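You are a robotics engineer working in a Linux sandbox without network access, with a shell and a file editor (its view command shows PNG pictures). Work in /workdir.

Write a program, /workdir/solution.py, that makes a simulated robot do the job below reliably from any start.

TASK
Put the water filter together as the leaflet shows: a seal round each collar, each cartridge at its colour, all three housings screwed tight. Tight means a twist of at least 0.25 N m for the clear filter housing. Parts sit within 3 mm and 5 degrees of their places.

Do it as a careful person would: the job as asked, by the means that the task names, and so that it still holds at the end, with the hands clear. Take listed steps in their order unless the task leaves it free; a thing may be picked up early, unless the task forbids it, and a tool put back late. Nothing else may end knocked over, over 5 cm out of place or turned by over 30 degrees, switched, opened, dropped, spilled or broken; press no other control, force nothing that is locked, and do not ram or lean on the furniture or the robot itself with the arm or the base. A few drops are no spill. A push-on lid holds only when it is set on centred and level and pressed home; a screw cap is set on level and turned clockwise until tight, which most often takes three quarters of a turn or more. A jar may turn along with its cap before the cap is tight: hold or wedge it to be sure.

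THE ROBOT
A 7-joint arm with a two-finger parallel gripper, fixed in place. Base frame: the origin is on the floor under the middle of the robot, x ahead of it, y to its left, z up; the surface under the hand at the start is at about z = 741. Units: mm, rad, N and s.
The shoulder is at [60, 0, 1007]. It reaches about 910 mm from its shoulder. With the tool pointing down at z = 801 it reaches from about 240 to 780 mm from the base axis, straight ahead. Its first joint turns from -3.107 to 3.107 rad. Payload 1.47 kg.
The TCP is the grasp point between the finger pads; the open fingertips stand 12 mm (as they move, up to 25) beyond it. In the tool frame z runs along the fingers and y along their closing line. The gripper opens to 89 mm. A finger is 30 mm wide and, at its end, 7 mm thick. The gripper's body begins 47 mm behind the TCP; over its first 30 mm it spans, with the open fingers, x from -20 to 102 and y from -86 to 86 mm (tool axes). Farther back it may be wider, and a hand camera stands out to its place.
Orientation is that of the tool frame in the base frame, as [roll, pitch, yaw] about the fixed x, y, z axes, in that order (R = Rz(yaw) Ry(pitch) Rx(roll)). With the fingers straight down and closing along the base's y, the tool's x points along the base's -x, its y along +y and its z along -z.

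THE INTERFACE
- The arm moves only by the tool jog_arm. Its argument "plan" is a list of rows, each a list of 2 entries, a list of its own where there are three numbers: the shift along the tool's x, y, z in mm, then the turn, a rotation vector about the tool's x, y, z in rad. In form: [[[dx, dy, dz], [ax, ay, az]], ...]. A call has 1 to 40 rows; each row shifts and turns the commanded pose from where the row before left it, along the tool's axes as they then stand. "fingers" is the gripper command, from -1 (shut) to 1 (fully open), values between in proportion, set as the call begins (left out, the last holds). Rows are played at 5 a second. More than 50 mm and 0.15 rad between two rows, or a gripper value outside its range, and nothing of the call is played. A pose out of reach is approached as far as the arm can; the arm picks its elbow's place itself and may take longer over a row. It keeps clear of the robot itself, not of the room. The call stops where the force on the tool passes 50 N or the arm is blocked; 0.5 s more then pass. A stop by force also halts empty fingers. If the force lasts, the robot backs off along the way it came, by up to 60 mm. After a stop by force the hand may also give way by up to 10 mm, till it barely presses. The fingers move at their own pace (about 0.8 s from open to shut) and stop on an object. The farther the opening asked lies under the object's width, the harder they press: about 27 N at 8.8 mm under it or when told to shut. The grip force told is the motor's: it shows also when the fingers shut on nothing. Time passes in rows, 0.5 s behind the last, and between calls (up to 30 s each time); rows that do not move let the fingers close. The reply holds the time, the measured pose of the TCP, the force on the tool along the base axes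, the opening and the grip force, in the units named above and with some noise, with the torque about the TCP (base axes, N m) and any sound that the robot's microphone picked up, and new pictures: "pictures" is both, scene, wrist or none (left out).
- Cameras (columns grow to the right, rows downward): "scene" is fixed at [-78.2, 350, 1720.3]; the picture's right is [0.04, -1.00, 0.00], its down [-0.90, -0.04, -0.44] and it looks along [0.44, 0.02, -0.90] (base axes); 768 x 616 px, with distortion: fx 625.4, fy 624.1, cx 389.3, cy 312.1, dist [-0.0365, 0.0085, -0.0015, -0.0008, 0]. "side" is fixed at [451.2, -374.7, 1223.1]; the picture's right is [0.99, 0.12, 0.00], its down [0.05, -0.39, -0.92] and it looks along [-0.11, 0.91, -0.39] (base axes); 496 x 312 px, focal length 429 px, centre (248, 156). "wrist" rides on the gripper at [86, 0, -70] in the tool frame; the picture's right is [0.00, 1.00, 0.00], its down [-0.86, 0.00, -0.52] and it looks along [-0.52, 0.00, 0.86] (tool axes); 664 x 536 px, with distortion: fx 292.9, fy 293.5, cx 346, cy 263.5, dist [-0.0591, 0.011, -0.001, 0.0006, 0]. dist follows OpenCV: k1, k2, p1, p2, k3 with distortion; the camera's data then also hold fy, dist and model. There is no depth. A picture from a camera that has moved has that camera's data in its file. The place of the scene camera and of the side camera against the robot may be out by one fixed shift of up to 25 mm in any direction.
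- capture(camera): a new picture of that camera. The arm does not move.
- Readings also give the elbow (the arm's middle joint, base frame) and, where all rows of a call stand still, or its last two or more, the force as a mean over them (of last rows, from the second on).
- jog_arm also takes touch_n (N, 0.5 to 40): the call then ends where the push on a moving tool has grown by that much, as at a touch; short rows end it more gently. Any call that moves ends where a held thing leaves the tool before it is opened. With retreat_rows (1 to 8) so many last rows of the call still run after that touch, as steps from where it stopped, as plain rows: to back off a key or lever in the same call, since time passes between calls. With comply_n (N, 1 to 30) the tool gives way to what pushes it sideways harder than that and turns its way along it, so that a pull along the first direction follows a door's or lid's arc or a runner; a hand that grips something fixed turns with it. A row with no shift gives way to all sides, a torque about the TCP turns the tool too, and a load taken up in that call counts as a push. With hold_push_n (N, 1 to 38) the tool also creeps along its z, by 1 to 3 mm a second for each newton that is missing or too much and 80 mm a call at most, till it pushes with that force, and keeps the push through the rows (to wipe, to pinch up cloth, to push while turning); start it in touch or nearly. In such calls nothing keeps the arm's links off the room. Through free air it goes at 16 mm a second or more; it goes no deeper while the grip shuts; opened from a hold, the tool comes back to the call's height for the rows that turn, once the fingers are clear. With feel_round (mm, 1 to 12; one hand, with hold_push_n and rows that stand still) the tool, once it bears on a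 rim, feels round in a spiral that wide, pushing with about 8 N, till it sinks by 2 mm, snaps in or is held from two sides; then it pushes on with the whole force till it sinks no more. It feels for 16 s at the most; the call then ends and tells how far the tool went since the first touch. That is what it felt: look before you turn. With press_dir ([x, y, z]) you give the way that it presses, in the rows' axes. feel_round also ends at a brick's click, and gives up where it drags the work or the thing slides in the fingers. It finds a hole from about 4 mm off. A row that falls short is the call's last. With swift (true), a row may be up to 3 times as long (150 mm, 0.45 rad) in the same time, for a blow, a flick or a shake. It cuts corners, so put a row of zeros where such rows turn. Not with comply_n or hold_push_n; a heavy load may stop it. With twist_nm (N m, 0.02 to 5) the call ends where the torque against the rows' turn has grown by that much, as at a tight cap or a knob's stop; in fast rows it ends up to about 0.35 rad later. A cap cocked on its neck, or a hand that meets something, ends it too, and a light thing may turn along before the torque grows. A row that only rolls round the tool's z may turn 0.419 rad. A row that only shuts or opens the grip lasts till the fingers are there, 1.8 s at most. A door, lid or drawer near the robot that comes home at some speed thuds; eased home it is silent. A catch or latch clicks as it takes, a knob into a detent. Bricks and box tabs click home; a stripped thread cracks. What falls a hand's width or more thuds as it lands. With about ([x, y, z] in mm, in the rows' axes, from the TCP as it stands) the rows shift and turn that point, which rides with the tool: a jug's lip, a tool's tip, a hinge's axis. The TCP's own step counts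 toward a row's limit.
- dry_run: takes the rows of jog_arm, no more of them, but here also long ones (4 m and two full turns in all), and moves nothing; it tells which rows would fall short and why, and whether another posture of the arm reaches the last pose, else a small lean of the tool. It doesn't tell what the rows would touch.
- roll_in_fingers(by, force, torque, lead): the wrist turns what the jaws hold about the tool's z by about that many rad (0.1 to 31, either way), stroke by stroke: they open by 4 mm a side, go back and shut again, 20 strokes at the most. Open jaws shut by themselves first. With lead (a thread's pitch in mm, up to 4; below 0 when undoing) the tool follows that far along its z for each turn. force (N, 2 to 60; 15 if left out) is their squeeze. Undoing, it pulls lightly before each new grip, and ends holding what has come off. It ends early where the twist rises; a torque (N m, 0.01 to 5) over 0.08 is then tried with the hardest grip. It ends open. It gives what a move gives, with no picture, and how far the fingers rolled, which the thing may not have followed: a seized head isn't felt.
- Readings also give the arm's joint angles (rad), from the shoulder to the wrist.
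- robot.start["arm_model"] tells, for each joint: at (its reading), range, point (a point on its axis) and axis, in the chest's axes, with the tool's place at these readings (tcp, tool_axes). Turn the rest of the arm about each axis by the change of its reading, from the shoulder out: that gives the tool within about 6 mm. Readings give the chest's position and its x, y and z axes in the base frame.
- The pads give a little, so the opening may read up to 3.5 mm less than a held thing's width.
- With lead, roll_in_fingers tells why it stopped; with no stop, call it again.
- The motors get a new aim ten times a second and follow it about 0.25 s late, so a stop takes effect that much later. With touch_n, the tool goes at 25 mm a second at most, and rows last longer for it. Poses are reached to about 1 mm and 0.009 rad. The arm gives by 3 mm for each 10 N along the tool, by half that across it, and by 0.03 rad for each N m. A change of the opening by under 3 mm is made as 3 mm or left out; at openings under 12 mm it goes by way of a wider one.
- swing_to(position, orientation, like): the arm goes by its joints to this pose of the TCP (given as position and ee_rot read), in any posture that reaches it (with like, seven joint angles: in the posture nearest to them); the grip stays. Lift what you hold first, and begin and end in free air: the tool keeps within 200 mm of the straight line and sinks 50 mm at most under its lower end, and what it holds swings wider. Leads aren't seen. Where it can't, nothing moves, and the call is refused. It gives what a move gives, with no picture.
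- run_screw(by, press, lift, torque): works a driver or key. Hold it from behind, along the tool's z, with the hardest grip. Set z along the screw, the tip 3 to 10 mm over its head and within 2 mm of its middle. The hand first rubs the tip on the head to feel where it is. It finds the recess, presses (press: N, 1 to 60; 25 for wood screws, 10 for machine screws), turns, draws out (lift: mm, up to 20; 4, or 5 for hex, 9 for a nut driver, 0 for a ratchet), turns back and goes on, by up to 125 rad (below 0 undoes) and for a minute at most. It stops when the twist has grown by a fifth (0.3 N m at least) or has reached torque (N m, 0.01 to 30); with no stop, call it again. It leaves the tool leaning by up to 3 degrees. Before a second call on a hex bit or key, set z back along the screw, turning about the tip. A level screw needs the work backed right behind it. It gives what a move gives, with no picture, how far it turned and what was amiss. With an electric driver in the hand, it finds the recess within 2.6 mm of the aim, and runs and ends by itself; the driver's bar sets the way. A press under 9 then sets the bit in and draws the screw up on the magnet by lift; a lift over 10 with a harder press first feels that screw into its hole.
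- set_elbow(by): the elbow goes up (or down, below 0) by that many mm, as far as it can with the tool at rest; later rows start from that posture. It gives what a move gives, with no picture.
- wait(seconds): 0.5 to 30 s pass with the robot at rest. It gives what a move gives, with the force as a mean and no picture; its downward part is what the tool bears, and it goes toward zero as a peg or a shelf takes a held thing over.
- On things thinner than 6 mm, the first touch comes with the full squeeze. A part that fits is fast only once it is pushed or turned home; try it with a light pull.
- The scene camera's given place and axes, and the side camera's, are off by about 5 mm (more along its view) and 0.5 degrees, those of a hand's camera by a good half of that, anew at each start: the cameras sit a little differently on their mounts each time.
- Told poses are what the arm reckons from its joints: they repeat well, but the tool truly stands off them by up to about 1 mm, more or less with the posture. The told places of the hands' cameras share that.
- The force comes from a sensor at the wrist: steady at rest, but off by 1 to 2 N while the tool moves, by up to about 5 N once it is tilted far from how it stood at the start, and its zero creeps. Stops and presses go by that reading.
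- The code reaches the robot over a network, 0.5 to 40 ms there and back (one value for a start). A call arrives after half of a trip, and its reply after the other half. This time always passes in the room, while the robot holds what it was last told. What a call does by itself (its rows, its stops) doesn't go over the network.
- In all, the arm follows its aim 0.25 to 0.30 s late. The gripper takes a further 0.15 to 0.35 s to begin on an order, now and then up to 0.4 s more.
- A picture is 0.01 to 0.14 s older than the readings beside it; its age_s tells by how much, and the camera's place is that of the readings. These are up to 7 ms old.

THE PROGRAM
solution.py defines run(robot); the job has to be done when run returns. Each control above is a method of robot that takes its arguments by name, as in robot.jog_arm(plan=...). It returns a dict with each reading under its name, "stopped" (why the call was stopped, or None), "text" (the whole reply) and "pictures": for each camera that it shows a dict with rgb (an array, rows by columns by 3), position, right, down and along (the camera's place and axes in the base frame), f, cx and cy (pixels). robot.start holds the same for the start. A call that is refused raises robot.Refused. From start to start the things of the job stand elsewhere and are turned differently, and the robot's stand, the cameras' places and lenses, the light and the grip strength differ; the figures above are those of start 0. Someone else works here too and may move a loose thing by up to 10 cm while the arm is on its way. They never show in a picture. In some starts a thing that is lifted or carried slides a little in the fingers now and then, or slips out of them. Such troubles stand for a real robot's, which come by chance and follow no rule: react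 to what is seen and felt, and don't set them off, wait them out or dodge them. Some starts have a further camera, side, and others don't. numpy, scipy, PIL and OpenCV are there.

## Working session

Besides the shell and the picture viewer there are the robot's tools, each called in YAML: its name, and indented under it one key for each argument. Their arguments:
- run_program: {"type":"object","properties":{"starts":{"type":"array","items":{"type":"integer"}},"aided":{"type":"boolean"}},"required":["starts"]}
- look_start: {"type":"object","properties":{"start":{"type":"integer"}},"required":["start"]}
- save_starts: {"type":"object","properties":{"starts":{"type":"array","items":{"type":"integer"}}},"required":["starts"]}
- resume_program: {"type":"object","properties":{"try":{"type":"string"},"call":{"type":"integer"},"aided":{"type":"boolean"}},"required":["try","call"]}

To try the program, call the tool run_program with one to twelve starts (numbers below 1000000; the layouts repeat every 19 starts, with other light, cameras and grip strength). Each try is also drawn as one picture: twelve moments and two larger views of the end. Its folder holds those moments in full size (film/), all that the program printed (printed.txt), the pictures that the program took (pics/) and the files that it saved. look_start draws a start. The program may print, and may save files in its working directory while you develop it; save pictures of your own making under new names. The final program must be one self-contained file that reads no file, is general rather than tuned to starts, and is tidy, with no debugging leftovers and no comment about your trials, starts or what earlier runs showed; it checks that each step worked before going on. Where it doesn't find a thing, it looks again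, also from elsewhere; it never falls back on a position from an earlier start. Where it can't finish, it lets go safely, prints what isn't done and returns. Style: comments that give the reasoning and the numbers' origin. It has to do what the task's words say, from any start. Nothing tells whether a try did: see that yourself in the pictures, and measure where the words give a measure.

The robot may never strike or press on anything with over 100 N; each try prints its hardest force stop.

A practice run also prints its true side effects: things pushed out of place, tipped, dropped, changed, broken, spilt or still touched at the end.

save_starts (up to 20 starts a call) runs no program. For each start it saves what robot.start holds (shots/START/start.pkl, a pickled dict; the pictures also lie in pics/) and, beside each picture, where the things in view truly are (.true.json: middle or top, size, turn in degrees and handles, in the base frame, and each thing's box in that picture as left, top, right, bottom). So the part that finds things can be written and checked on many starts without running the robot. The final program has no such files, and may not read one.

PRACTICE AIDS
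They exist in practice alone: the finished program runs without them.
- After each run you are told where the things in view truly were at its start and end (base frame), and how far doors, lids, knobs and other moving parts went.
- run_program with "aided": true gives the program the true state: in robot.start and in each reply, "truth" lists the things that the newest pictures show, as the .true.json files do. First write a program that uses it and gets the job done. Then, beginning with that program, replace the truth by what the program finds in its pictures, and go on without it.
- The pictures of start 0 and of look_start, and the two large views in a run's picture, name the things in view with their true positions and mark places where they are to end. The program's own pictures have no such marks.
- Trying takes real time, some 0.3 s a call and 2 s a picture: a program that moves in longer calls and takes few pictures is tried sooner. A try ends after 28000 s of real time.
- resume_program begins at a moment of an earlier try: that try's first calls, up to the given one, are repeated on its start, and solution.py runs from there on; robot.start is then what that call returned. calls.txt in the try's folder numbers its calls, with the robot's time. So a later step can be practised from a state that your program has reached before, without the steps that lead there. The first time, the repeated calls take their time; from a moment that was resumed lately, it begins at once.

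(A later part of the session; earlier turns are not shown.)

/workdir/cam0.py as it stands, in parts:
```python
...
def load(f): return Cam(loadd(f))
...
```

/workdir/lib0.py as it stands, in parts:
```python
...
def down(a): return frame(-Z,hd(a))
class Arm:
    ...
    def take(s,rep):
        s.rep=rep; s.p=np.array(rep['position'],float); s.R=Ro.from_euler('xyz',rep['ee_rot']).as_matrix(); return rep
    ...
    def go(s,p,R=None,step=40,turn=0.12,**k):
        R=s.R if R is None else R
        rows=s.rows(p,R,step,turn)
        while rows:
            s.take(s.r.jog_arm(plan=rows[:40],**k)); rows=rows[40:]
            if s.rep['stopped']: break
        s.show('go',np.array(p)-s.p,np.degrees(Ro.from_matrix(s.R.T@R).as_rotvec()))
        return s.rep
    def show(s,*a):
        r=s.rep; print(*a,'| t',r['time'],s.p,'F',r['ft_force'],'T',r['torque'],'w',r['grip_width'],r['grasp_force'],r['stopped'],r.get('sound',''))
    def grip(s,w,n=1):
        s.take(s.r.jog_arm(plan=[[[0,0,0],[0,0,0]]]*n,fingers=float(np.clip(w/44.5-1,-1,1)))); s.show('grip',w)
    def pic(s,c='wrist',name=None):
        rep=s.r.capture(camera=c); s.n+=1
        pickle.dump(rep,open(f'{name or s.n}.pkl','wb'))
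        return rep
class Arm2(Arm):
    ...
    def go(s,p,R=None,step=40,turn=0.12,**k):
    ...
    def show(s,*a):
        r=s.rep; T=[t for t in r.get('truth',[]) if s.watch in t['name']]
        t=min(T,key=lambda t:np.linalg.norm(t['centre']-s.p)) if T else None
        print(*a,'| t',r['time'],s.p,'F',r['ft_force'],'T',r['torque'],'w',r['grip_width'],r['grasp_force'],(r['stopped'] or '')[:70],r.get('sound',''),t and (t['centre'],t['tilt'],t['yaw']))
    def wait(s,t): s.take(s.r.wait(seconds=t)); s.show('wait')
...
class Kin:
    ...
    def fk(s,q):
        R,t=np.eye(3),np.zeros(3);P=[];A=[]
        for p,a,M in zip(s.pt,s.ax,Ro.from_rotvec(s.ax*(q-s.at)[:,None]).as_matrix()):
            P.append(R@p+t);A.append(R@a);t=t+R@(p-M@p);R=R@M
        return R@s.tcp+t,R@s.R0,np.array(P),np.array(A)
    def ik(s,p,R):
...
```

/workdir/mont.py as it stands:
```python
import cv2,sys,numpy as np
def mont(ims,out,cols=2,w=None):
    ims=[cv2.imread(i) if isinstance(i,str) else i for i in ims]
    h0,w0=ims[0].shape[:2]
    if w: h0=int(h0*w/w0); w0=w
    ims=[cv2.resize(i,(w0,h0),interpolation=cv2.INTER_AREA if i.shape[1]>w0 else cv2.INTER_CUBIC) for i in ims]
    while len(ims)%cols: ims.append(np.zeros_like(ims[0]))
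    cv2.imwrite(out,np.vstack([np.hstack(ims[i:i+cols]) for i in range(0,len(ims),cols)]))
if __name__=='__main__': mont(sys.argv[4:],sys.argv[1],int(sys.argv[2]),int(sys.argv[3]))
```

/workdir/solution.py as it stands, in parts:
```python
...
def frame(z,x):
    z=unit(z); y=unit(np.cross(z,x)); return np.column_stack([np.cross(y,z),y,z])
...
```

View /workdir/start0/pics/000_scene.png

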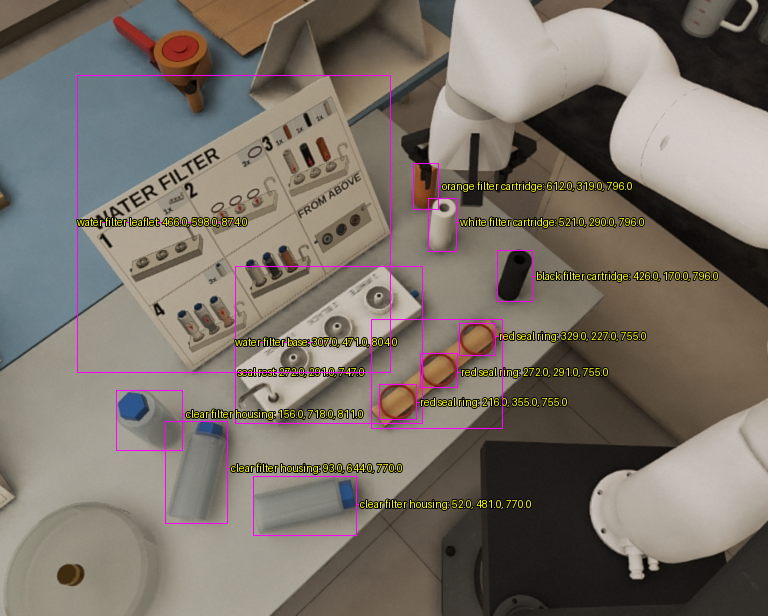

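View /workdir/runs/013_start0/film.png

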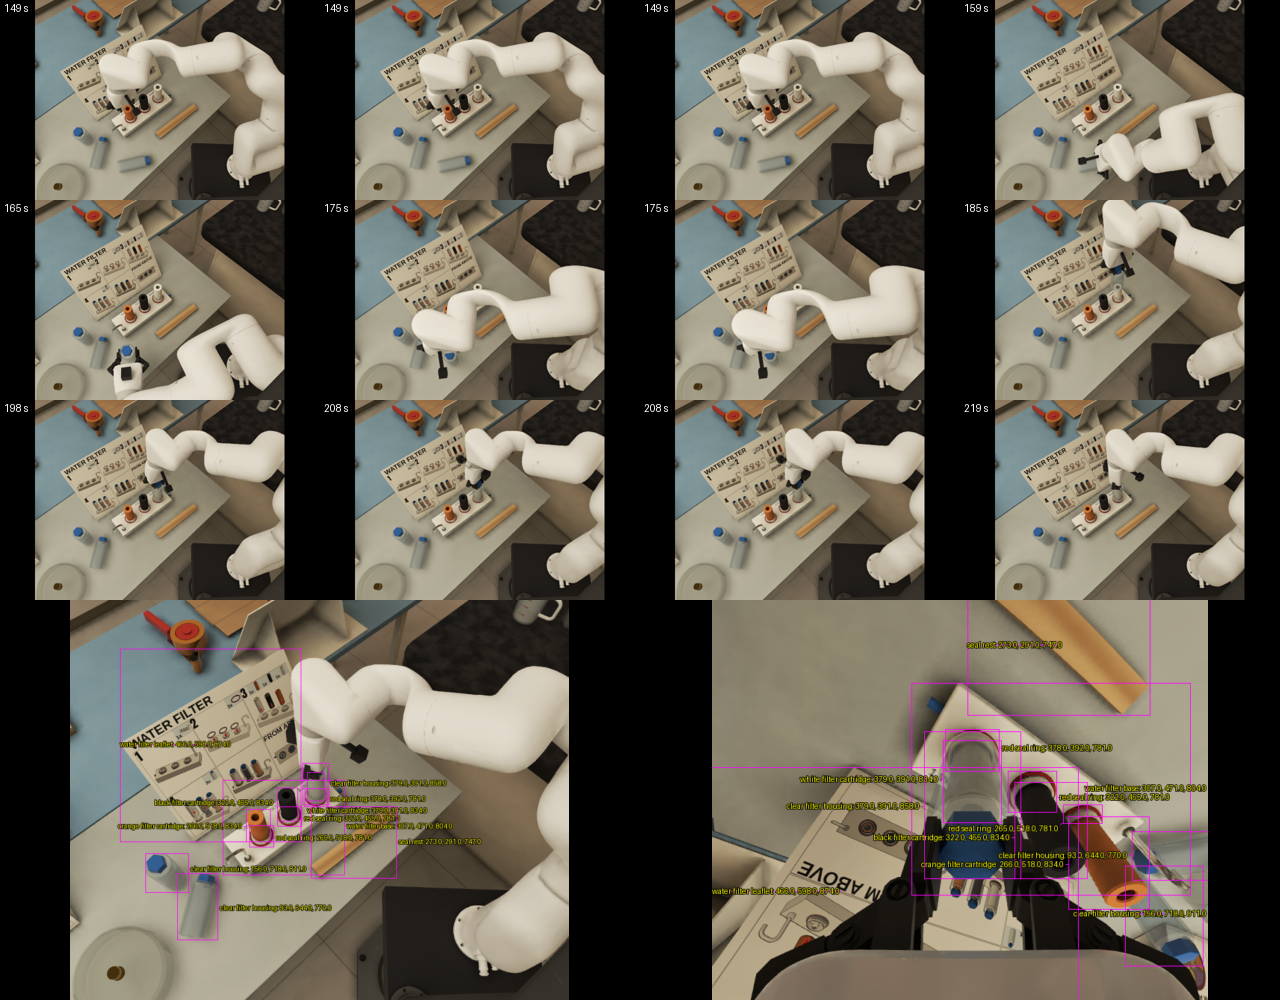

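```bash
cd /workdir && cp lib0.py solution.py && cat >> solution.py <<'E'
def run(robot):
    a=Arm2(robot) if 'position' in robot.start else None
    a.watch='housing';a.kin=Kin(robot.start)
    print(a.rep['text'][:1500])
    for st in range(5):
        a.grip(52,2)
        a.take(robot.jog_arm(plan=[[[0,0,0],[0,0,-np.pi/9]]]*15,pictures='wrist'));a.show('back',a.rep['joint angles'])
        a.grip(0,2)
        done=False
        for i in range(7):
            a.take(robot.jog_arm(plan=[[[0,0,0],[0,0,np.pi*5/3/35]]]*5,hold_push_n=5,twist_nm=0.35));a.show('turn',st,i)
            if a.rep['stopped'] or abs(a.rep['torque'][2])>0.4: print(a.rep['text'][:900]);done=True;break
        if done: break
    a.wait(1);a.wait(1)
    for i in range(6):
        a.take(robot.jog_arm(plan=[[[0,0,0],[0,0,0.02]]]));a.show('more',i)
        if abs(a.rep['torque'][2])>0.7: break
    a.pic()
    print([t for t in a.rep['truth'] if 'base' in t['name']])
    a.grip(52,2);a.cp,a.cR=a.p.copy(),a.R.copy();a.go(a.cp+[0,0,100]);a.pic()
    print(' '*1600)
E
```

```text
(no output)
```

resume_program:
  try: "013_start0"
  call: 166
  aided: true

```text
start 0: the program ran to its end; ended at 294 s after 45 calls; force stops 0; side effects: none; picture: runs/014_start0/film.png
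truly, at the start (base frame, mm): water filter base middle [307.0, 471.0, 804.0], turned 132.0 degrees; red seal ring middle [216.0, 355.0, 755.0], turned -49.0 degrees; white filter cartridge middle [521.0, 290.0, 796.0], turned 131.0 degrees; red seal ring middle [272.0, 291.0, 755.0], turned -49.0 degrees; black filter cartridge middle [426.0, 170.0, 796.0], turned 50.0 degrees; red seal ring middle [329.0, 227.0, 755.0], turned -49.0 degrees; orange filter cartridge middle [612.0, 319.0, 796.0], turned 16.0 degrees; clear filter housing middle [52.0, 481.0, 770.0], turned -75.0 degrees; clear filter housing middle [93.0, 644.0, 770.0], turned -5.0 degrees; clear filter housing middle [156.0, 718.0, 811.0], turned -64.0 degrees; seal rest middle [272.0, 291.0, 747.0], turned -49.0 degrees; water filter leaflet middle [466.0, 598.0, 874.0], turned -48.0 degrees
truly, at the end (base frame, mm): water filter base middle [307.0, 471.0, 804.0], turned 132.0 degrees; red seal ring middle [265.0, 518.0, 781.0], turned -48.0 degrees; white filter cartridge middle [379.0, 391.0, 834.0], turned 124.0 degrees; red seal ring middle [321.0, 455.0, 781.0], turned -50.0 degrees; black filter cartridge middle [322.0, 454.0, 834.0], turned 60.0 degrees; red seal ring middle [378.0, 391.0, 781.0], turned -48.0 degrees; orange filter cartridge middle [265.0, 518.0, 834.0], turned 38.0 degrees; clear filter housing middle [379.0, 391.0, 853.0], turned 18.0 degrees; clear filter housing middle [93.0, 644.0, 770.0], turned -5.0 degrees; clear filter housing middle [156.0, 718.0, 811.0], turned -64.0 degrees; water filter leaflet middle [466.0, 598.0, 874.0], turned -48.0 degrees; seal rest middle [273.0, 291.0, 747.0], turned -48.0 degrees
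0]]
stopped in row 3: the torque grew by the amount asked; the commanded pose is now the measured one
wait | t 289.3 [379.2 390.7 929. ] F [0.4, -1.3, -0.7] T [0.63, -0.09, 0.58] w 36.0 26.8   ([379.0, 391.0, 853.0], 0, 18.0)
wait | t 290.8 [379.1 390.7 929. ] F [-1.2, -3.6, 1.8] T [0.12, -0.05, 0.27] w 36.0 26.7   ([379.0, 391.0, 853.0], 0, 18.0)
more 0 | t 291.6 [379.  390.6 929. ] F [-0.3, -2.8, 2.3] T [-0.21, 0.08, 0.87] w 36.0 26.7   ([379.0, 391.0, 853.0], 0, 18.0)
[{'name': 'water filter base', 'centre': [307.0, 471.0, 804.0], 'size': [347.0, 105.0, 126.0], 'yaw': 132.0, 'tilt': 0, 'foot_top_z': [741.0, 867.0]}]
grip 52 | t 293.1 [378.9 390.6 929. ] F [0.1, -0.6, 0.1] T [0.07, 0.01, 0.0] w 52.0 0.2   ([379.0, 391.0, 853.0], 0, 18.0)
go [0.3 0.1 0.3] [0. 0. 0.] | t 294.3 [ 378.6  390.5 1028.7] F [0.5, -0.2, -0.3] T [0.01, 0.06, -0.01] w 52.0 0.0   ([379.0, 391.0, 853.0], 0, 18.0)
```

```bash
cd /workdir && cat runs/014*/printed.txt | cut -c1-260
```

```text
time: 219.1
position: [379.0, 390.6, 934.5]
ee_rot: [3.142, 0.003, -1.829]
ft_force: [-3.7, -3.0, 3.9]
torque: [0.02, 0.05, 0.04]
grip_width: 34.8
grasp_force: 27.0
joint angles: [0.717, 0.145, 0.176, 1.963, -0.028, 1.031, 2.735]
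elbow: [125.0, 68.8, 1289.1]
joints allow a turn about the tool's z of: [0.349, -6.283]
chest position: [-0.2, -0.2, 1007.1]
chest axes: [[1.0, 0.0, 0.0001], [0.0, 1.0, 0.0001], [-0.0001, -0.0001, 1.0]]
grip 52 | t 221.1 [379.  390.5 934.5] F [0.1, -0.4, 0.1] T [0.04, 0.02, 0.0] w 52.0 0.1   ([379.0, 391.0, 858.0], 0, -105.0)
back [0.335, 0.175, 0.581, 1.965, -0.11, 1.03, -2.44] | t 224.6 [379.8 390.9 932.4] F [-0.7, -0.2, 2.3] T [-0.01, -0.02, -0.02] w 52.0 0.1   ([379.0, 391.0, 858.0], 0, -59.0)
grip 0 | t 226.2 [379.8 391.2 934. ] F [-1.0, -1.3, 4.1] T [0.02, 0.02, -0.02] w 38.5 27.3   ([379.0, 391.0, 858.0], 0, -59.0)
turn 0 0 | t 227.7 [379.9 390.5 933.6] F [-1.0, -1.5, 4.2] T [0.01, 0.07, 0.04] w 38.5 26.6   ([379.0, 391.0, 858.0], 0, -101.0)
turn 0 1 | t 229.3 [379.5 390.2 933.3] F [-1.8, -3.9, 4.9] T [0.05, 0.02, 0.04] w 38.5 26.8   ([379.0, 391.0, 857.0], 0, -144.0)
turn 0 2 | t 230.8 [378.9 390.3 933. ] F [-3.3, -4.8, 5.5] T [0.05, -0.03, 0.04] w 38.5 26.6   ([379.0, 391.0, 857.0], 0, 173.0)
turn 0 3 | t 232.4 [378.4 390.6 932.7] F [-3.1, -2.2, 4.9] T [0.06, 0.01, 0.04] w 38.5 27.0   ([379.0, 391.0, 857.0], 0, 130.0)
turn 0 4 | t 233.9 [378.5 391.2 932.3] F [-2.6, -2.4, 4.9] T [0.03, 0.02, 0.05] w 38.5 27.0   ([379.0, 391.0, 856.0], 0, 87.0)
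turn 0 5 | t 235.5 [378.9 391.5 932. ] F [-1.7, -0.2, 4.4] T [0.03, 0.05, 0.03] w 38.5 26.6   ([379.0, 391.0, 856.0], 0, 45.0)
turn 0 6 | t 237.1 [379.4 391.8 931.7] F [-0.1, 0.9, 3.8] T [0.0, 0.05, 0.05] w 38.5 27.0   ([379.0, 391.0, 856.0], 0, 2.0)
grip 52 | t 238.4 [379.3 390.5 929.7] F [0.0, -0.8, 0.6] T [0.05, 0.01, 0.0] w 52.5 0.1   ([379.0, 391.0, 856.0], 0, 2.0)
back [0.311, 0.182, 0.609, 1.962, -0.122, 1.031, -2.433] | t 242.0 [379.5 391.2 931. ] F [-1.4, -1.4, 5.1] T [0.02, 0.03, -0.04] w 52.5 0.7   ([379.0, 391.0, 857.0], 0, 178.0)
grip 0 | t 243.7 [380.  391.1 933.2] F [-0.5, -1.4, 7.9] T [-0.04, 0.1, 0.02] w 38.8 26.3   ([379.0, 391.0, 857.0], 0, 178.0)
turn 1 0 | t 245.3 [380.  390.7 932.7] F [-1.1, -1.2, 4.7] T [-0.01, 0.05, 0.04] w 38.8 26.9   ([379.0, 391.0, 857.0], 0, 136.0)
turn 1 1 | t 246.8 [379.5 390.2 932.4] F [-1.9, -2.8, 3.9] T [0.08, -0.05, 0.04] w 38.8 26.8   ([379.0, 391.0, 856.0], 0, 93.0)
turn 1 2 | t 248.4 [379.2 389.9 932.2] F [-3.5, -4.3, 6.0] T [0.05, 0.01, 0.05] w 38.8 26.1   ([379.0, 391.0, 856.0], 0, 50.0)
turn 1 3 | t 249.9 [378.7 390.4 931.9] F [-2.4, -1.5, 3.7] T [0.06, -0.02, 0.03] w 38.8 26.5   ([379.0, 391.0, 856.0], 0, 7.0)
turn 1 4 | t 251.5 [378.4 391.2 931.4] F [-2.3, -1.2, 3.8] T [0.06, -0.01, 0.04] w 38.8 27.2   ([379.0, 391.0, 855.0], 0, -35.0)
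turn 1 5 | t 253.0 [378.8 391.7 931.1] F [-1.5, 1.4, 3.1] T [-0.02, 0.07, 0.05] w 38.8 26.6   ([379.0, 391.0, 855.0], 0, -78.0)
turn 1 6 | t 254.6 [379.7 391.8 930.7] F [0.3, 1.4, 4.2] T [0.0, 0.07, 0.04] w 38.8 26.6   ([379.0, 391.0, 855.0], 0, -121.0)
grip 52 | t 256.4 [379.6 391.8 930.7] F [0.1, -0.4, 0.1] T [0.05, 0.0, 0.0] w 52.0 0.0   ([379.0, 391.0, 855.0], 0, -121.0)
back [0.291, 0.187, 0.628, 1.963, -0.126, 1.03, -2.431] | t 259.9 [380.1 390.7 929.4] F [0.6, -1.0, 2.7] T [0.03, -0.01, 0.04] w 52.5 1.8   ([379.0, 391.0, 855.0], 0, -15.0)
grip 0 | t 261.5 [380.4 391.3 931.3] F [0.5, -1.5, 6.1] T [-0.04, 0.11, -0.05] w 40.0 27.0   ([379.0, 391.0, 855.0], 0, -15.0)
turn 2 0 | t 263.0 [380.3 390.5 931.1] F [0.7, -3.3, 4.8] T [0.02, 0.07, 0.04] w 40.0 26.3   ([379.0, 391.0, 855.0], 0, -58.0)
turn 2 1 | t 264.6 [379.6 390.  930.6] F [-1.2, -3.6, 5.1] T [-0.01, 0.03, 0.05] w 40.0 26.8   ([379.0, 391.0, 855.0], 0, -101.0)
turn 2 2 | t 266.1 [378.9 389.9 930.3] F [-3.3, -4.8, 5.9] T [0.05, -0.01, 0.04] w 40.0 26.7   ([379.0, 391.0, 854.0], 0, -144.0)
turn 2 3 | t 267.7 [378.2 390.5 929.7] F [-2.4, -1.8, 3.5] T [-0.06, 0.03, 0.05] w 40.0 27.0   ([379.0, 391.0, 854.0], 0, 174.0)
turn 2 4 | t 269.2 [378.2 391.5 929.5] F [-4.0, -1.9, 3.9] T [0.06, -0.08, 0.02] w 40.0 26.5   ([379.0, 391.0, 854.0], 0, 131.0)
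turn 2 5 | t 270.8 [378.8 391.8 929.2] F [-1.2, 0.5, 4.5] T [-0.04, 0.0, 0.01] w 40.0 27.0   ([379.0, 391.0, 853.0], 0, 88.0)
turn 2 6 | t 272.4 [379.5 391.8 928.6] F [0.2, 1.3, 4.0] T [-0.03, 0.07, 0.05] w 40.0 27.0   ([379.0, 391.0, 853.0], 0, 45.0)
grip 52 | t 274.1 [379.5 391.8 928.5] F [0.0, -0.4, 0.1] T [0.05, -0.01, 0.01] w 52.0 0.0   ([379.0, 391.0, 853.0], 0, 45.0)
back [0.281, 0.19, 0.642, 1.965, -0.133, 1.028, -2.431] | t 277.7 [379.2 391.1 928.4] F [-0.6, -0.6, 3.3] T [0.04, 0.02, -0.04] w 52.5 1.1   ([379.0, 391.0, 854.0], 0, -156.0)
grip 0 | t 280.4 [379.4 391.  930.4] F [-2.3, -2.6, 8.8] T [-0.03, 0.03, -0.05] w 37.2 26.6   ([379.0, 391.0, 854.0], 0, -156.0)
turn 3 0 | t 282.0 [379.4 391.  930.1] F [0.1, -0.2, 2.7] T [0.15, -0.07, 0.04] w 37.2 26.3   ([379.0, 391.0, 854.0], 0, 161.0)
turn 3 1 | t 283.6 [379.4 391.1 929.7] F [-1.1, -1.2, 5.0] T [0.0, 0.09, 0.05] w 37.2 26.6   ([379.0, 391.0, 854.0], 0, 118.0)
turn 3 2 | t 285.1 [379.3 391.1 929.3] F [-1.0, -0.8, 4.8] T [0.03, 0.06, 0.04] w 37.2 26.8   ([379.0, 391.0, 853.0], 0, 75.0)
turn 3 3 | t 286.7 [379.2 390.8 929. ] F [-0.9, -0.8, 4.8] T [0.04, 0.04, 0.05] w 37.2 27.1   ([379.0, 391.0, 853.0], 0, 33.0)
turn 3 4 | t 287.8 [379.3 390.8 929. ] F [1.7, 0.0, 1.6] T [-0.17, 0.11, 0.55] w 36.0 26.9 stopped in row 3: the torque grew by the amount asked; the commanded p  ([379.0, 391.0, 853.0], 0, 18.0)
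time: 287.8
position: [379.3, 390.8, 929.0]
ee_rot: [3.141, 0.0, 0.243]
ft_force: [1.7, 0.0, 1.6]
torque: [-0.17, 0.11, 0.55]
grip_width: 36.0
grasp_force: 26.9
joint angles: [0.531, 0.162, 0.375, 1.969, -0.07, 1.023, 0.693]
elbow: [133.1, 65.0, 1288.0]
joints allow a turn about the tool's z of: [2.269, -3.84]
chest position: [-0.1, -0.1, 1007.1]
chest axes: [[1.0, 0.0, 0.0], [0.0, 1.0, 0.0], [0.0, 0.0, 1.0]]
stopped in row 3: the torque grew by the amount asked; the commanded pose is now the measured one
wait | t 289.3 [379.2 390.7 929. ] F [0.4, -1.3, -0.7] T [0.63, -0.09, 0.58] w 36.0 26.8   ([379.0, 391.0, 853.0], 0, 18.0)
wait | t 290.8 [379.1 390.7 929. ] F [-1.2, -3.6, 1.8] T [0.12, -0.05, 0.27] w 36.0 26.7   ([379.0, 391.0, 853.0], 0, 18.0)
more 0 | t 291.6 [379.  390.6 929. ] F [-0.3, -2.8, 2.3] T [-0.21, 0.08, 0.87] w 36.0 26.7   ([379.0, 391.0, 853.0], 0, 18.0)
[{'name': 'water filter base', 'centre': [307.0, 471.0, 804.0], 'size': [347.0, 105.0, 126.0], 'yaw': 132.0, 'tilt': 0, 'foot_top_z': [741.0, 867.0]}]
grip 52 | t 293.1 [378.9 390.6 929. ] F [0.1, -0.6, 0.1] T [0.07, 0.01, 0.0] w 52.0 0.2   ([379.0, 391.0, 853.0], 0, 18.0)
go [0.3 0.1 0.3] [0. 0. 0.] | t 294.3 [ 378.6  390.5 1028.7] F [0.5, -0.2, -0.3] T [0.01, 0.06, -0.01] w 52.0 0.0   ([379.0, 391.0, 853.0], 0, 18.0)
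                                                                                                                                                                                                                                                                    
```

```bash
cd /workdir && df -h . | tail -1 && cat > t1.py <<'E'
from lib0 import *
import json,glob
st=pickle.load(open('shots/0/start.pkl','rb'));k=Kin(st)
print(st['arm_model']); print(list(st))
for r,z in[(712,888),(686,980),(659,1044),(700,888),(690,888),(680,888),(300,800),(300,1100)]:
    print(r,z,k.ik(np.array([60+r,0,z]),down(0)))
t,R,P,A=k.fk(np.array([0,0,0,1.8,0,1.34,0]));print(t,R,P,A)
for i in range(19):
    s=pickle.load(open(f'shots/{i}/start.pkl','rb'));T={}
    for f in glob.glob(f'shots/{i}/pics/*.true.json'):
        for t in json.load(open(f))['things']: T[(t['name'],tuple(t['centre']))]=t
    o=[]
    for t in T.values():
        c=np.array(t['centre'])-[60,0,0];b=np.degrees(np.arctan2(c[1],c[0]))
        if 'housing' in t['name']: o.append('%d/%d'%(np.hypot(*c[:2]),(t['yaw']-b+180)%360-180))
        if 'base' in t['name']: B=np.array(t['centre'])
    c=s['pictures']['scene'];L=np.array(c['position'])+np.array(c['along'])*(741-c['position'][2])/c['along'][2]
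    print(i,sorted(o),'aim-base',(L-B)[:2].round())
E
python3 t1.py; python3 mont.py v/a.png 3 640 shots/{1,3,6,8,13,18}/pics/000_scene.png
```

```text
/dev/vda        252G  1.7G   80G   3% /
{'at': [0.53093, 0.02147, 0.07871, 1.88653, -0.00192, 1.23342, -2.53125], 'range': [[-3.05433, 3.05433], [-2.02458, 2.05949], [-3.05433, 3.05433], [-0.05236, 3.15905], [-3.05433, 3.05433], [-1.65806, 3.10669], [-3.05433, 3.05433]], 'point': [[60.0, 0.0, 0.0], [60.0, 0.0, 0.0], [65.4, 3.2, 292.9], [108.4, 33.2, 291.8], [394.4, 233.0, 251.7], [394.4, 233.0, 251.7], [456.7, 276.6, 154.7]], 'axis': [[0.0, 0.0, 1.0], [-0.5064, 0.8623, 0.0], [0.0185, 0.0108, 0.9998], [-0.5726, 0.8198, 0.0017], [0.7734, 0.5408, -0.3307], [-0.5731, 0.8195, -0.0001], [0.0004, 0.0001, -1.0]], 'slides': [False, False, False, False, False, False, False], 'tcp': [456.8, 276.6, 4.9], 'tool_axes': [[-1.0, 0.0, -0.0004], [0.0, 1.0, 0.0001], [0.0004, 0.0001, -1.0]]}
['stopped', 'text', 'time', 'position', 'ee_rot', 'ft_force', 'torque', 'grip_width', 'grasp_force', 'joint angles', 'elbow', 'chest position', 'chest axes', 'pictures', 'arm_model']
712 888 [ 0.    1.17  0.    0.45 -0.    1.52  0.  ]
686 980 [ 0.    1.01  0.    0.48 -0.    1.66  0.  ]
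659 1044 [ 0.    0.9   0.    0.48 -0.    1.77  0.  ]
700 888 [ 0.    0.98  0.    0.78 -0.    1.38  0.  ]
690 888 [ 0.    0.91  0.    0.92 -0.    1.31  0.  ]
680 888 [ 0.    0.85  0.    1.03 -0.    1.27  0.  ]
300 800 [ 0.   -0.23  0.    2.84 -0.    0.53  0.  ]
300 1100 [ 0.   -0.59  0.    2.19 -0.    1.54  0.  ]
[ 539.89   -0.06 1051.11] [[ 1.  0.  0.]
 [ 0. -1.  0.]
 [ 0. -0. -1.]] [[  59.9    -0.1  1007.1 ]
 [  59.9    -0.1  1007.1 ]
 [  59.89   -0.08 1300.07]
 [ 112.33   -0.1  1300.09]
 [ 463.5    -0.11 1297.8 ]
 [ 463.5    -0.11 1297.8 ]
 [ 539.67   -0.07 1200.91]] [[ 0.    0.    1.  ]
 [-0.    1.    0.  ]
 [-0.   -0.    1.  ]
 [-0.    1.    0.  ]
 [ 0.97  0.   -0.23]
 [-0.    1.    0.  ]
 [ 0.   -0.   -1.  ]]
0 ['481/-165', '644/-92', '724/-146'] aim-base [  91. -101.]
1 ['340/-55', '442/-90', '673/-167'] aim-base [  6. -44.]
2 ['588/62', '617/-165', '801/-50'] aim-base [ 26. -36.]
3 ['509/-15', '630/86', '770/-77'] aim-base [-41. -31.]
4 ['462/-146', '544/-122', '641/55'] aim-base [  10. -158.]
5 ['484/37', '622/-87', '762/127'] aim-base [-136. -104.]
6 ['451/173', '594/-87', '755/-34'] aim-base [ -58. -131.]
7 ['306/22', '396/-168', '537/15'] aim-base [-112.  -66.]
8 ['446/-40', '625/79', '826/143'] aim-base [  -4. -141.]
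9 ['330/131', '509/3', '668/79'] aim-base [-41. -86.]
10 ['465/-4', '497/156', '669/-166'] aim-base [-81. -86.]
11 ['481/-85', '605/-90', '712/-104'] aim-base [  7. -76.]
12 ['577/49', '672/60', '786/78'] aim-base [100.  21.]
13 ['429/100', '564/-99', '824/-37'] aim-base [-27. -30.]
14 ['396/53', '501/-34', '663/-1'] aim-base [  9. -77.]
15 ['472/-24', '508/-35', '648/109'] aim-base [-16. -92.]
16 ['491/-156', '643/-145', '742/168'] aim-base [ -3. -91.]
17 ['360/35', '465/80', '563/-124'] aim-base [-127.    6.]
18 ['472/-161', '605/66', '798/149'] aim-base [ -3. -62.]
```

View /workdir/v/a.png

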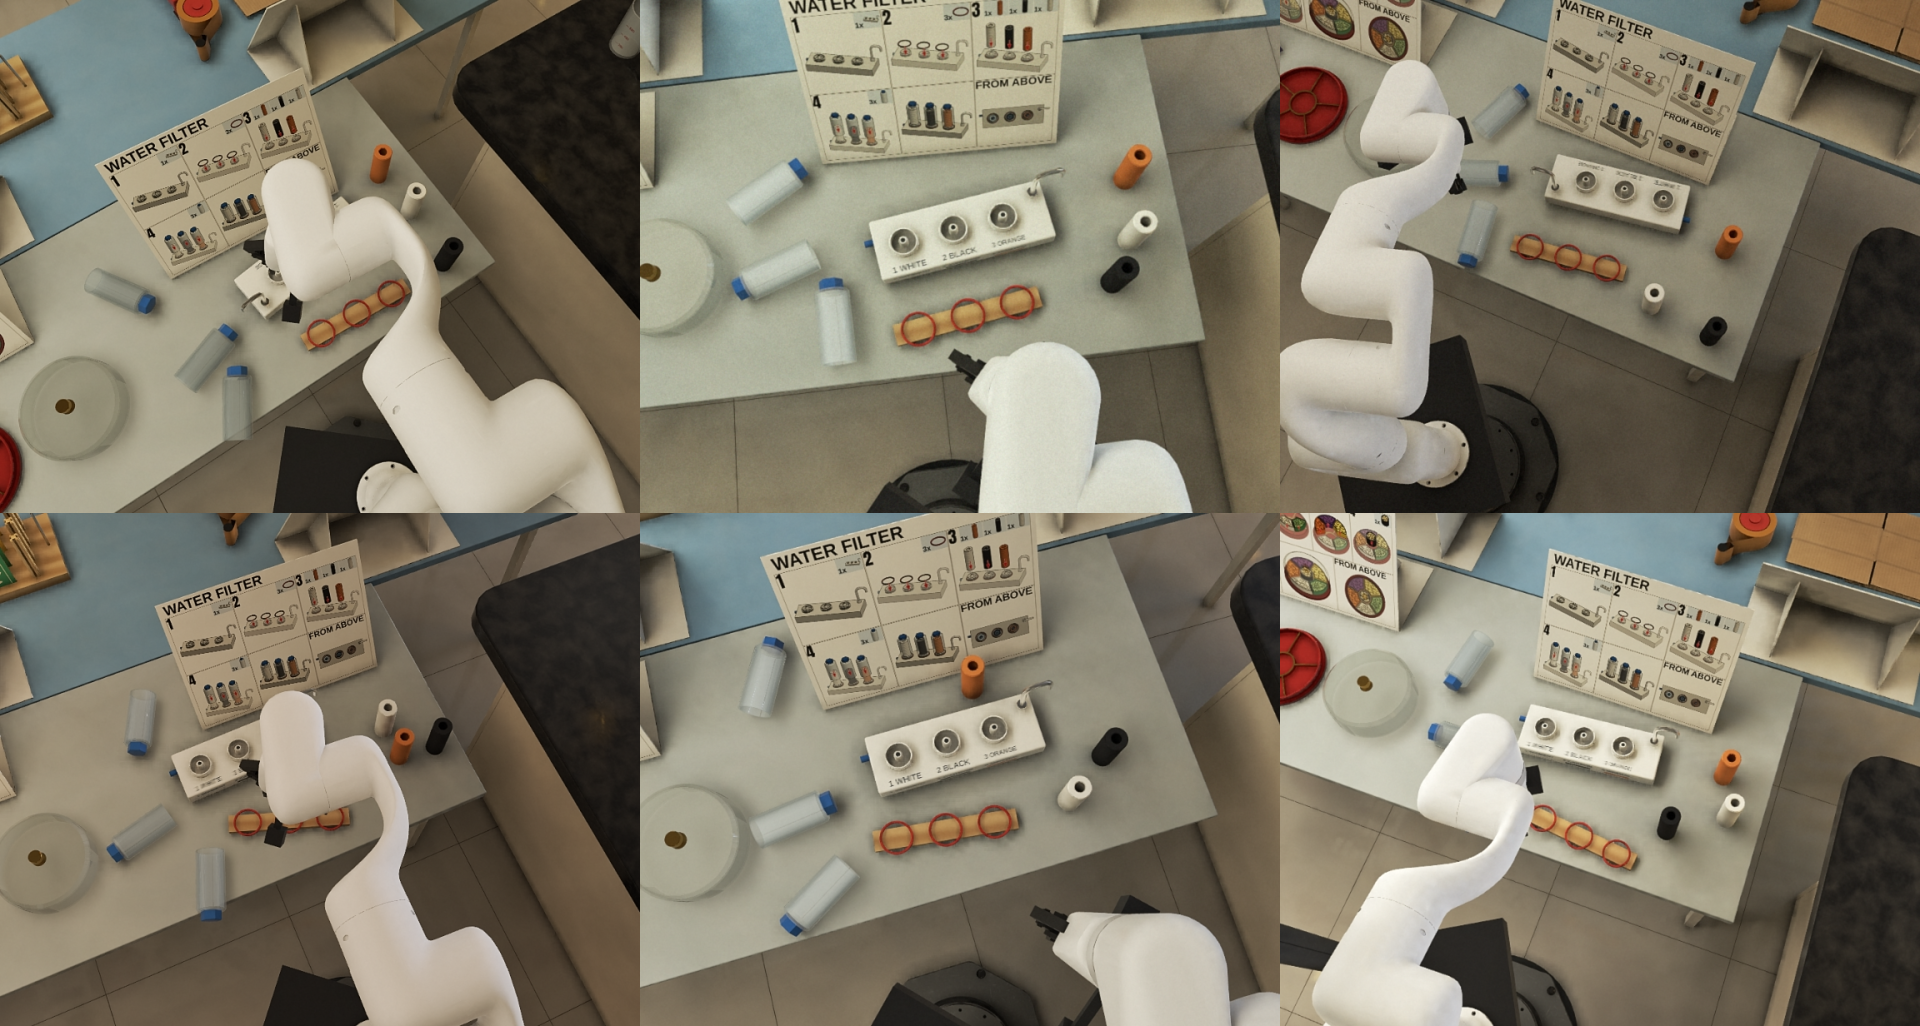

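```bash
mkdir -p /workdir/src && cd /workdir && cat > src/a_head.py <<'E'
"""Put the water filter together: three seals, then three cartridges, then three housings.

The hand camera finds everything. The three spigots of the filter base serve as its
calibration target, which also gives the height of the table. Each part is looked for afresh
before it is taken, and each collar is looked at again after a part has gone onto it.

Units are mm, rad, N and N m. Positions are in the robot's base frame unless said otherwise.
"""
from dataclasses import dataclass, replace
from itertools import product

import cv2
import numpy as np
from scipy.optimize import least_squares
from scipy.spatial.transform import Rotation

# ---------------------------------------------------------------------------------------------
# The kit, as measured. Heights count from the table.
# ---------------------------------------------------------------------------------------------
TABLE_GUESS = 741.0         # from the robot's description; only starts the search for the base
DECK = 38.0                 # top of the filter base, on which seals and cartridges sit
DECK_ENDS = (-134.0, 164.0)  # inlet end and tap end, from the middle collar
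DECK_HALF_WIDTH = 51.5
COLLAR_PITCH = 85.0
COLLAR_RADIUS = 23.5
COLLAR_TOP = 53.0
SPIGOT_TOP = 60.0
TAP_TOP = 126.0
COLOURS = ('white', 'black', 'orange')  # from inlet to tap, as leaflet and labels have it

SEAL_RADIUS = 27.0          # to the middle of its cord
SEAL_CORD = 4.0
REST_TOP = 12.0             # the wooden bar on which the seals come

CAP_HEIGHT = 16.0           # the blue hexagon on top of a housing
CAP_FLATS = 35.0
CAP_RADIUS = CAP_FLATS / np.sqrt(3)
THREAD_START = 50.0         # height of a housing's mouth when it is set on the collar
THREAD_END = DECK + SEAL_CORD  # and when it has been screwed down onto its seal

LEAFLET_WIDTH, LEAFLET_DEPTH, LEAFLET_TOP = 420.0, 193.0, 265.0

UP = np.array([0.0, 0.0, 1.0])


class Trouble(Exception):
    """A step did not go as planned; the caller looks again and tries anew."""


# ---------------------------------------------------------------------------------------------
# Geometry. All helpers take single values as well as arrays of them.
# ---------------------------------------------------------------------------------------------
def norm(v):
    return np.linalg.norm(v, axis=-1)


def unit(v):
    return v / np.maximum(norm(v), 1e-9)[..., None]


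def dot(a, b):
    return np.sum(a * b, axis=-1)


def level(v):
    return v * np.array([1.0, 1.0, 0.0])


def heading(angle):
    return np.stack([np.cos(angle), np.sin(angle), np.zeros_like(angle, dtype=float)], axis=-1)


def bearing(v):
    return np.arctan2(v[..., 1], v[..., 0])


def wrap(angle, period=2 * np.pi):
    return (angle + period / 2) % period - period / 2


def turns(count):
    """So many angles, evenly spread round the circle."""
    return np.arange(count) * 2 * np.pi / count


def rotation(axis, angle=1.0):
    return Rotation.from_rotvec(axis * np.asarray(angle)[..., None]).as_matrix()


def rotvec(R):
    return Rotation.from_matrix(R).as_rotvec()


def shortest_turn(a, b):
    """The least rotation that takes direction a to direction b."""
    axis = np.cross(a, b)
    return rotation(unit(axis), np.arctan2(norm(axis), dot(a, b)))


def pointing_down(angle):
    """Tool axes with the fingers straight down and the camera's side (x) at this bearing."""
    x = heading(angle)
    return np.stack([x, np.cross(-UP, x), np.broadcast_to(-UP, x.shape)], axis=-1)


def across_axis(axis):
    """Two directions square to an axis and to each other; the first of them is level."""
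    first = np.cross(UP, axis)
    first = unit(np.where(norm(first)[..., None] < 1e-6, [1.0, 0.0, 0.0], first))
    return first, np.cross(axis, first)


def combinations(*choices):
    """Every combination of the choices, as one array for each of them."""
    return np.array(list(product(*choices)), dtype=float).T


def outside_by(*excess):
    """Signed distance to a convex body, from how far a point lies beyond each of its faces."""
    excess = np.stack(excess, axis=-1)
    return norm(np.maximum(excess, 0)) + np.minimum(excess.max(axis=-1), 0)


# ---------------------------------------------------------------------------------------------
# The things on the table. Each tells its distance from given points, for the planner.
# ---------------------------------------------------------------------------------------------
@dataclass(eq=False)
class Part:
    kind: str               # 'seal', 'housing' or the colour of a cartridge
    centre: np.ndarray
    axis: np.ndarray        # towards the end that is to be on top
    corner: float = 0.0     # for a housing: how its hexagon is turned about the axis
    score: float = 1.0      # how well the pictures bore it out

    @property
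    def radius(self):
        return 19.4 if self.kind in COLOURS else 29.0

    @property
    def length(self):
        return {'seal': SEAL_CORD, 'housing': 139.0}.get(self.kind, 110.0)

    @property
    def top(self):
        return self.centre + self.axis * self.length / 2

    @property
    def foot(self):
        return self.centre - self.axis * self.length / 2

    @property
    def lying(self):
        return abs(self.axis[2]) < 0.5

    @property
    def tilt(self):
        return np.arccos(min(1.0, abs(self.axis[2])))

    def moved(self, p, R):
        """The part, given in a frame at p with axes R, in the frame above."""
        return replace(self, centre=p + R @ self.centre, axis=R @ self.axis)

    def seen_from(self, p, R):
        return self.moved(-R.T @ p, R.T)

    def surface(self):
        a, b = across_axis(self.axis)
        angle, height = combinations(turns(10), np.linspace(-0.5, 0.5, 5) * self.length)[..., None]
        return self.centre + height * self.axis + self.radius * (np.cos(angle) * a + np.sin(angle) * b)

    def distance(self, points):
        offset = points - self.centre
        along = offset @ self.axis
        return outside_by(abs(along) - self.length / 2,
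                          norm(offset - along[..., None] * self.axis) - self.radius)


@dataclass(eq=False)
class Base:
    centre: np.ndarray      # on the table, under the middle collar
    angle: float            # bearing from the inlet to the tap

    @property
    def axes(self):
        return rotation(UP, self.angle)

    def collar(self, index, height=0.0):
        return self.centre + heading(self.angle) * (index - 1) * COLLAR_PITCH + UP * height

    def distance(self, points):
        x, y, z = np.moveaxis((points - self.centre) @ self.axes, -1, 0)
        deck = outside_by(DECK_ENDS[0] - x, x - DECK_ENDS[1], abs(y) - DECK_HALF_WIDTH, z - DECK)
        # The tap rises 146 mm along and 28 mm across, and arcs out to 198 mm.
        tap = outside_by(abs(x - 170) - 35, abs(y - 28) - 12, z - TAP_TOP)
        return np.minimum(deck, tap)


@dataclass(eq=False)
class Leaflet:
    foot: np.ndarray        # middle of its front edge on the table
    angle: float            # bearing in which it leans back
    lean: float

    def distance(self, points):
        x, y, z = np.moveaxis((points - self.foot) @ rotation(UP, self.angle), -1, 0)
        return outside_by(z * np.sin(self.lean) - x * np.cos(self.lean), x - LEAFLET_DEPTH,
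                          abs(y) - LEAFLET_WIDTH / 2, z - LEAFLET_TOP)


@dataclass(eq=False)
class Table:
    z: float

    def distance(self, points):
        return points[..., 2] - self.z


E
cat > src/b_arm.py <<'E'
# ---------------------------------------------------------------------------------------------
# The arm
# ---------------------------------------------------------------------------------------------
FULL_OPENING = 89.0
STILL = [[0, 0, 0], [0, 0, 0]]


def finger_reach(opening):
    """How far the fingertips stand beyond the TCP; they swing forward as they close."""
    return np.interp(opening, [24, 38, 50, 58, 66, 75, 89], [25.5, 24, 22.6, 20.8, 19, 17.3, 12])


def hand_points(opening):
    """Points on fingers, gripper body and camera, in the tool frame."""
    points = []
    # A finger is 30 mm wide; it is 7 mm thick at its end and swells towards the knuckle.
    for (back, thick), x, side in product([(0, 7), (12, 9), (24, 13), (36, 20), (48, 32), (60, 41)],
                                          [-15, 0, 15], [-1, 1]):
        points += [[x, side * (opening / 2 + y), finger_reach(opening) - back] for y in (0, thick)]
    points += product([-20, 0, 20], [-40, -20, 0, 20, 40], [-47])
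    points += product([-38, 0, 38], [-55, -28, 0, 28, 55], [-77, -110])
    camera = [(102, -58), (84, -69), (66, -80), (116, -80), (80, -104), (58, -110)]
    points += [[x, y, z] for (x, z), y in product(camera, [-22, 0, 22])]
    return np.array(points, dtype=float)


class Kinematics:
    """The arm's model from robot.start, worked for many postures at once."""

    LEVER = 300.0           # mm that weigh as much as one radian

    def __init__(self, start):
        model = start['arm_model']
        chest, axes = np.array(start['chest position']), np.array(start['chest axes'])
        self.at = np.array(model['at'])
        self.low, self.high = np.array(model['range']).T
        self.points = np.array(model['point']) @ axes + chest
        self.axes = unit(np.array(model['axis']) @ axes)
        self.tcp = np.array(start['position'])
        self.tool = Rotation.from_euler('xyz', start['ee_rot']).as_matrix()
        self.shoulder = self.points[0]

    def forward(self, q):
        """TCP, tool axes, and a point and the axis of each joint."""
        steps = rotation((self.axes * (q - self.at)[..., None]).reshape(-1, 3)).reshape(-1, 7, 3, 3)
        R, shift = np.tile(np.eye(3), (len(q), 1, 1)), np.zeros((len(q), 3))
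        points, axes = np.empty((2, len(q), 7, 3))
        for j in range(7):
            points[:, j], axes[:, j] = R @ self.points[j] + shift, R @ self.axes[j]
            R = R @ steps[:, j]
            shift = points[:, j] - R @ self.points[j]
        return R @ self.tcp + shift, R @ self.tool, points, axes

    def step(self, q, p, R, elbow_up=False):
        """One damped least-squares step towards the poses, and the error before it in mm."""
        tcp, tool, points, axes = self.forward(q)
        error = np.hstack([(p - tcp) / self.LEVER, rotvec(R @ tool.transpose(0, 2, 1))])
        effect = np.concatenate([np.cross(axes, tcp[:, None] - points) / self.LEVER, axes], axis=2)
        if elbow_up:
            effect[:, 2] = 0
        normal = effect.transpose(0, 2, 1) @ effect + 3e-4 * np.eye(6)
        change = (effect @ np.linalg.solve(normal, error[..., None]))[..., 0]
        return q + change / np.maximum(1, abs(change).max(axis=1) / 0.5)[:, None], norm(error) * self.LEVER

    def solve(self, p, R):
        """Postures with the elbow up for these poses, and how awkward each is (inf: no good)."""
        q = np.tile([0.0, 0.3, 0.0, 1.7, 0.0, 1.1, 0.0], (len(p), 1))
        q[:, 0] = bearing(p - 150 * R[:, :, 2] - self.shoulder)
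        tool = self.forward(q)[1]
        tool = shortest_turn(tool[:, :, 2], R[:, :, 2]) @ tool
        q[:, 6] = np.arctan2(dot(R[:, :, 0], tool[:, :, 1]), dot(R[:, :, 0], tool[:, :, 0]))
        for _ in range(16):
            q, error = self.step(q, p, R, elbow_up=True)
        q[:, 6] = wrap(q[:, 6])
        slack = self.slack(q)
        return q, np.where((error < 1) & (slack.min(axis=1) > 0), np.exp(-slack / 0.25).sum(axis=1), np.inf)

    def slack(self, q):
        """Room (rad) to the joints' ends and to the three postures in which the arm locks up:
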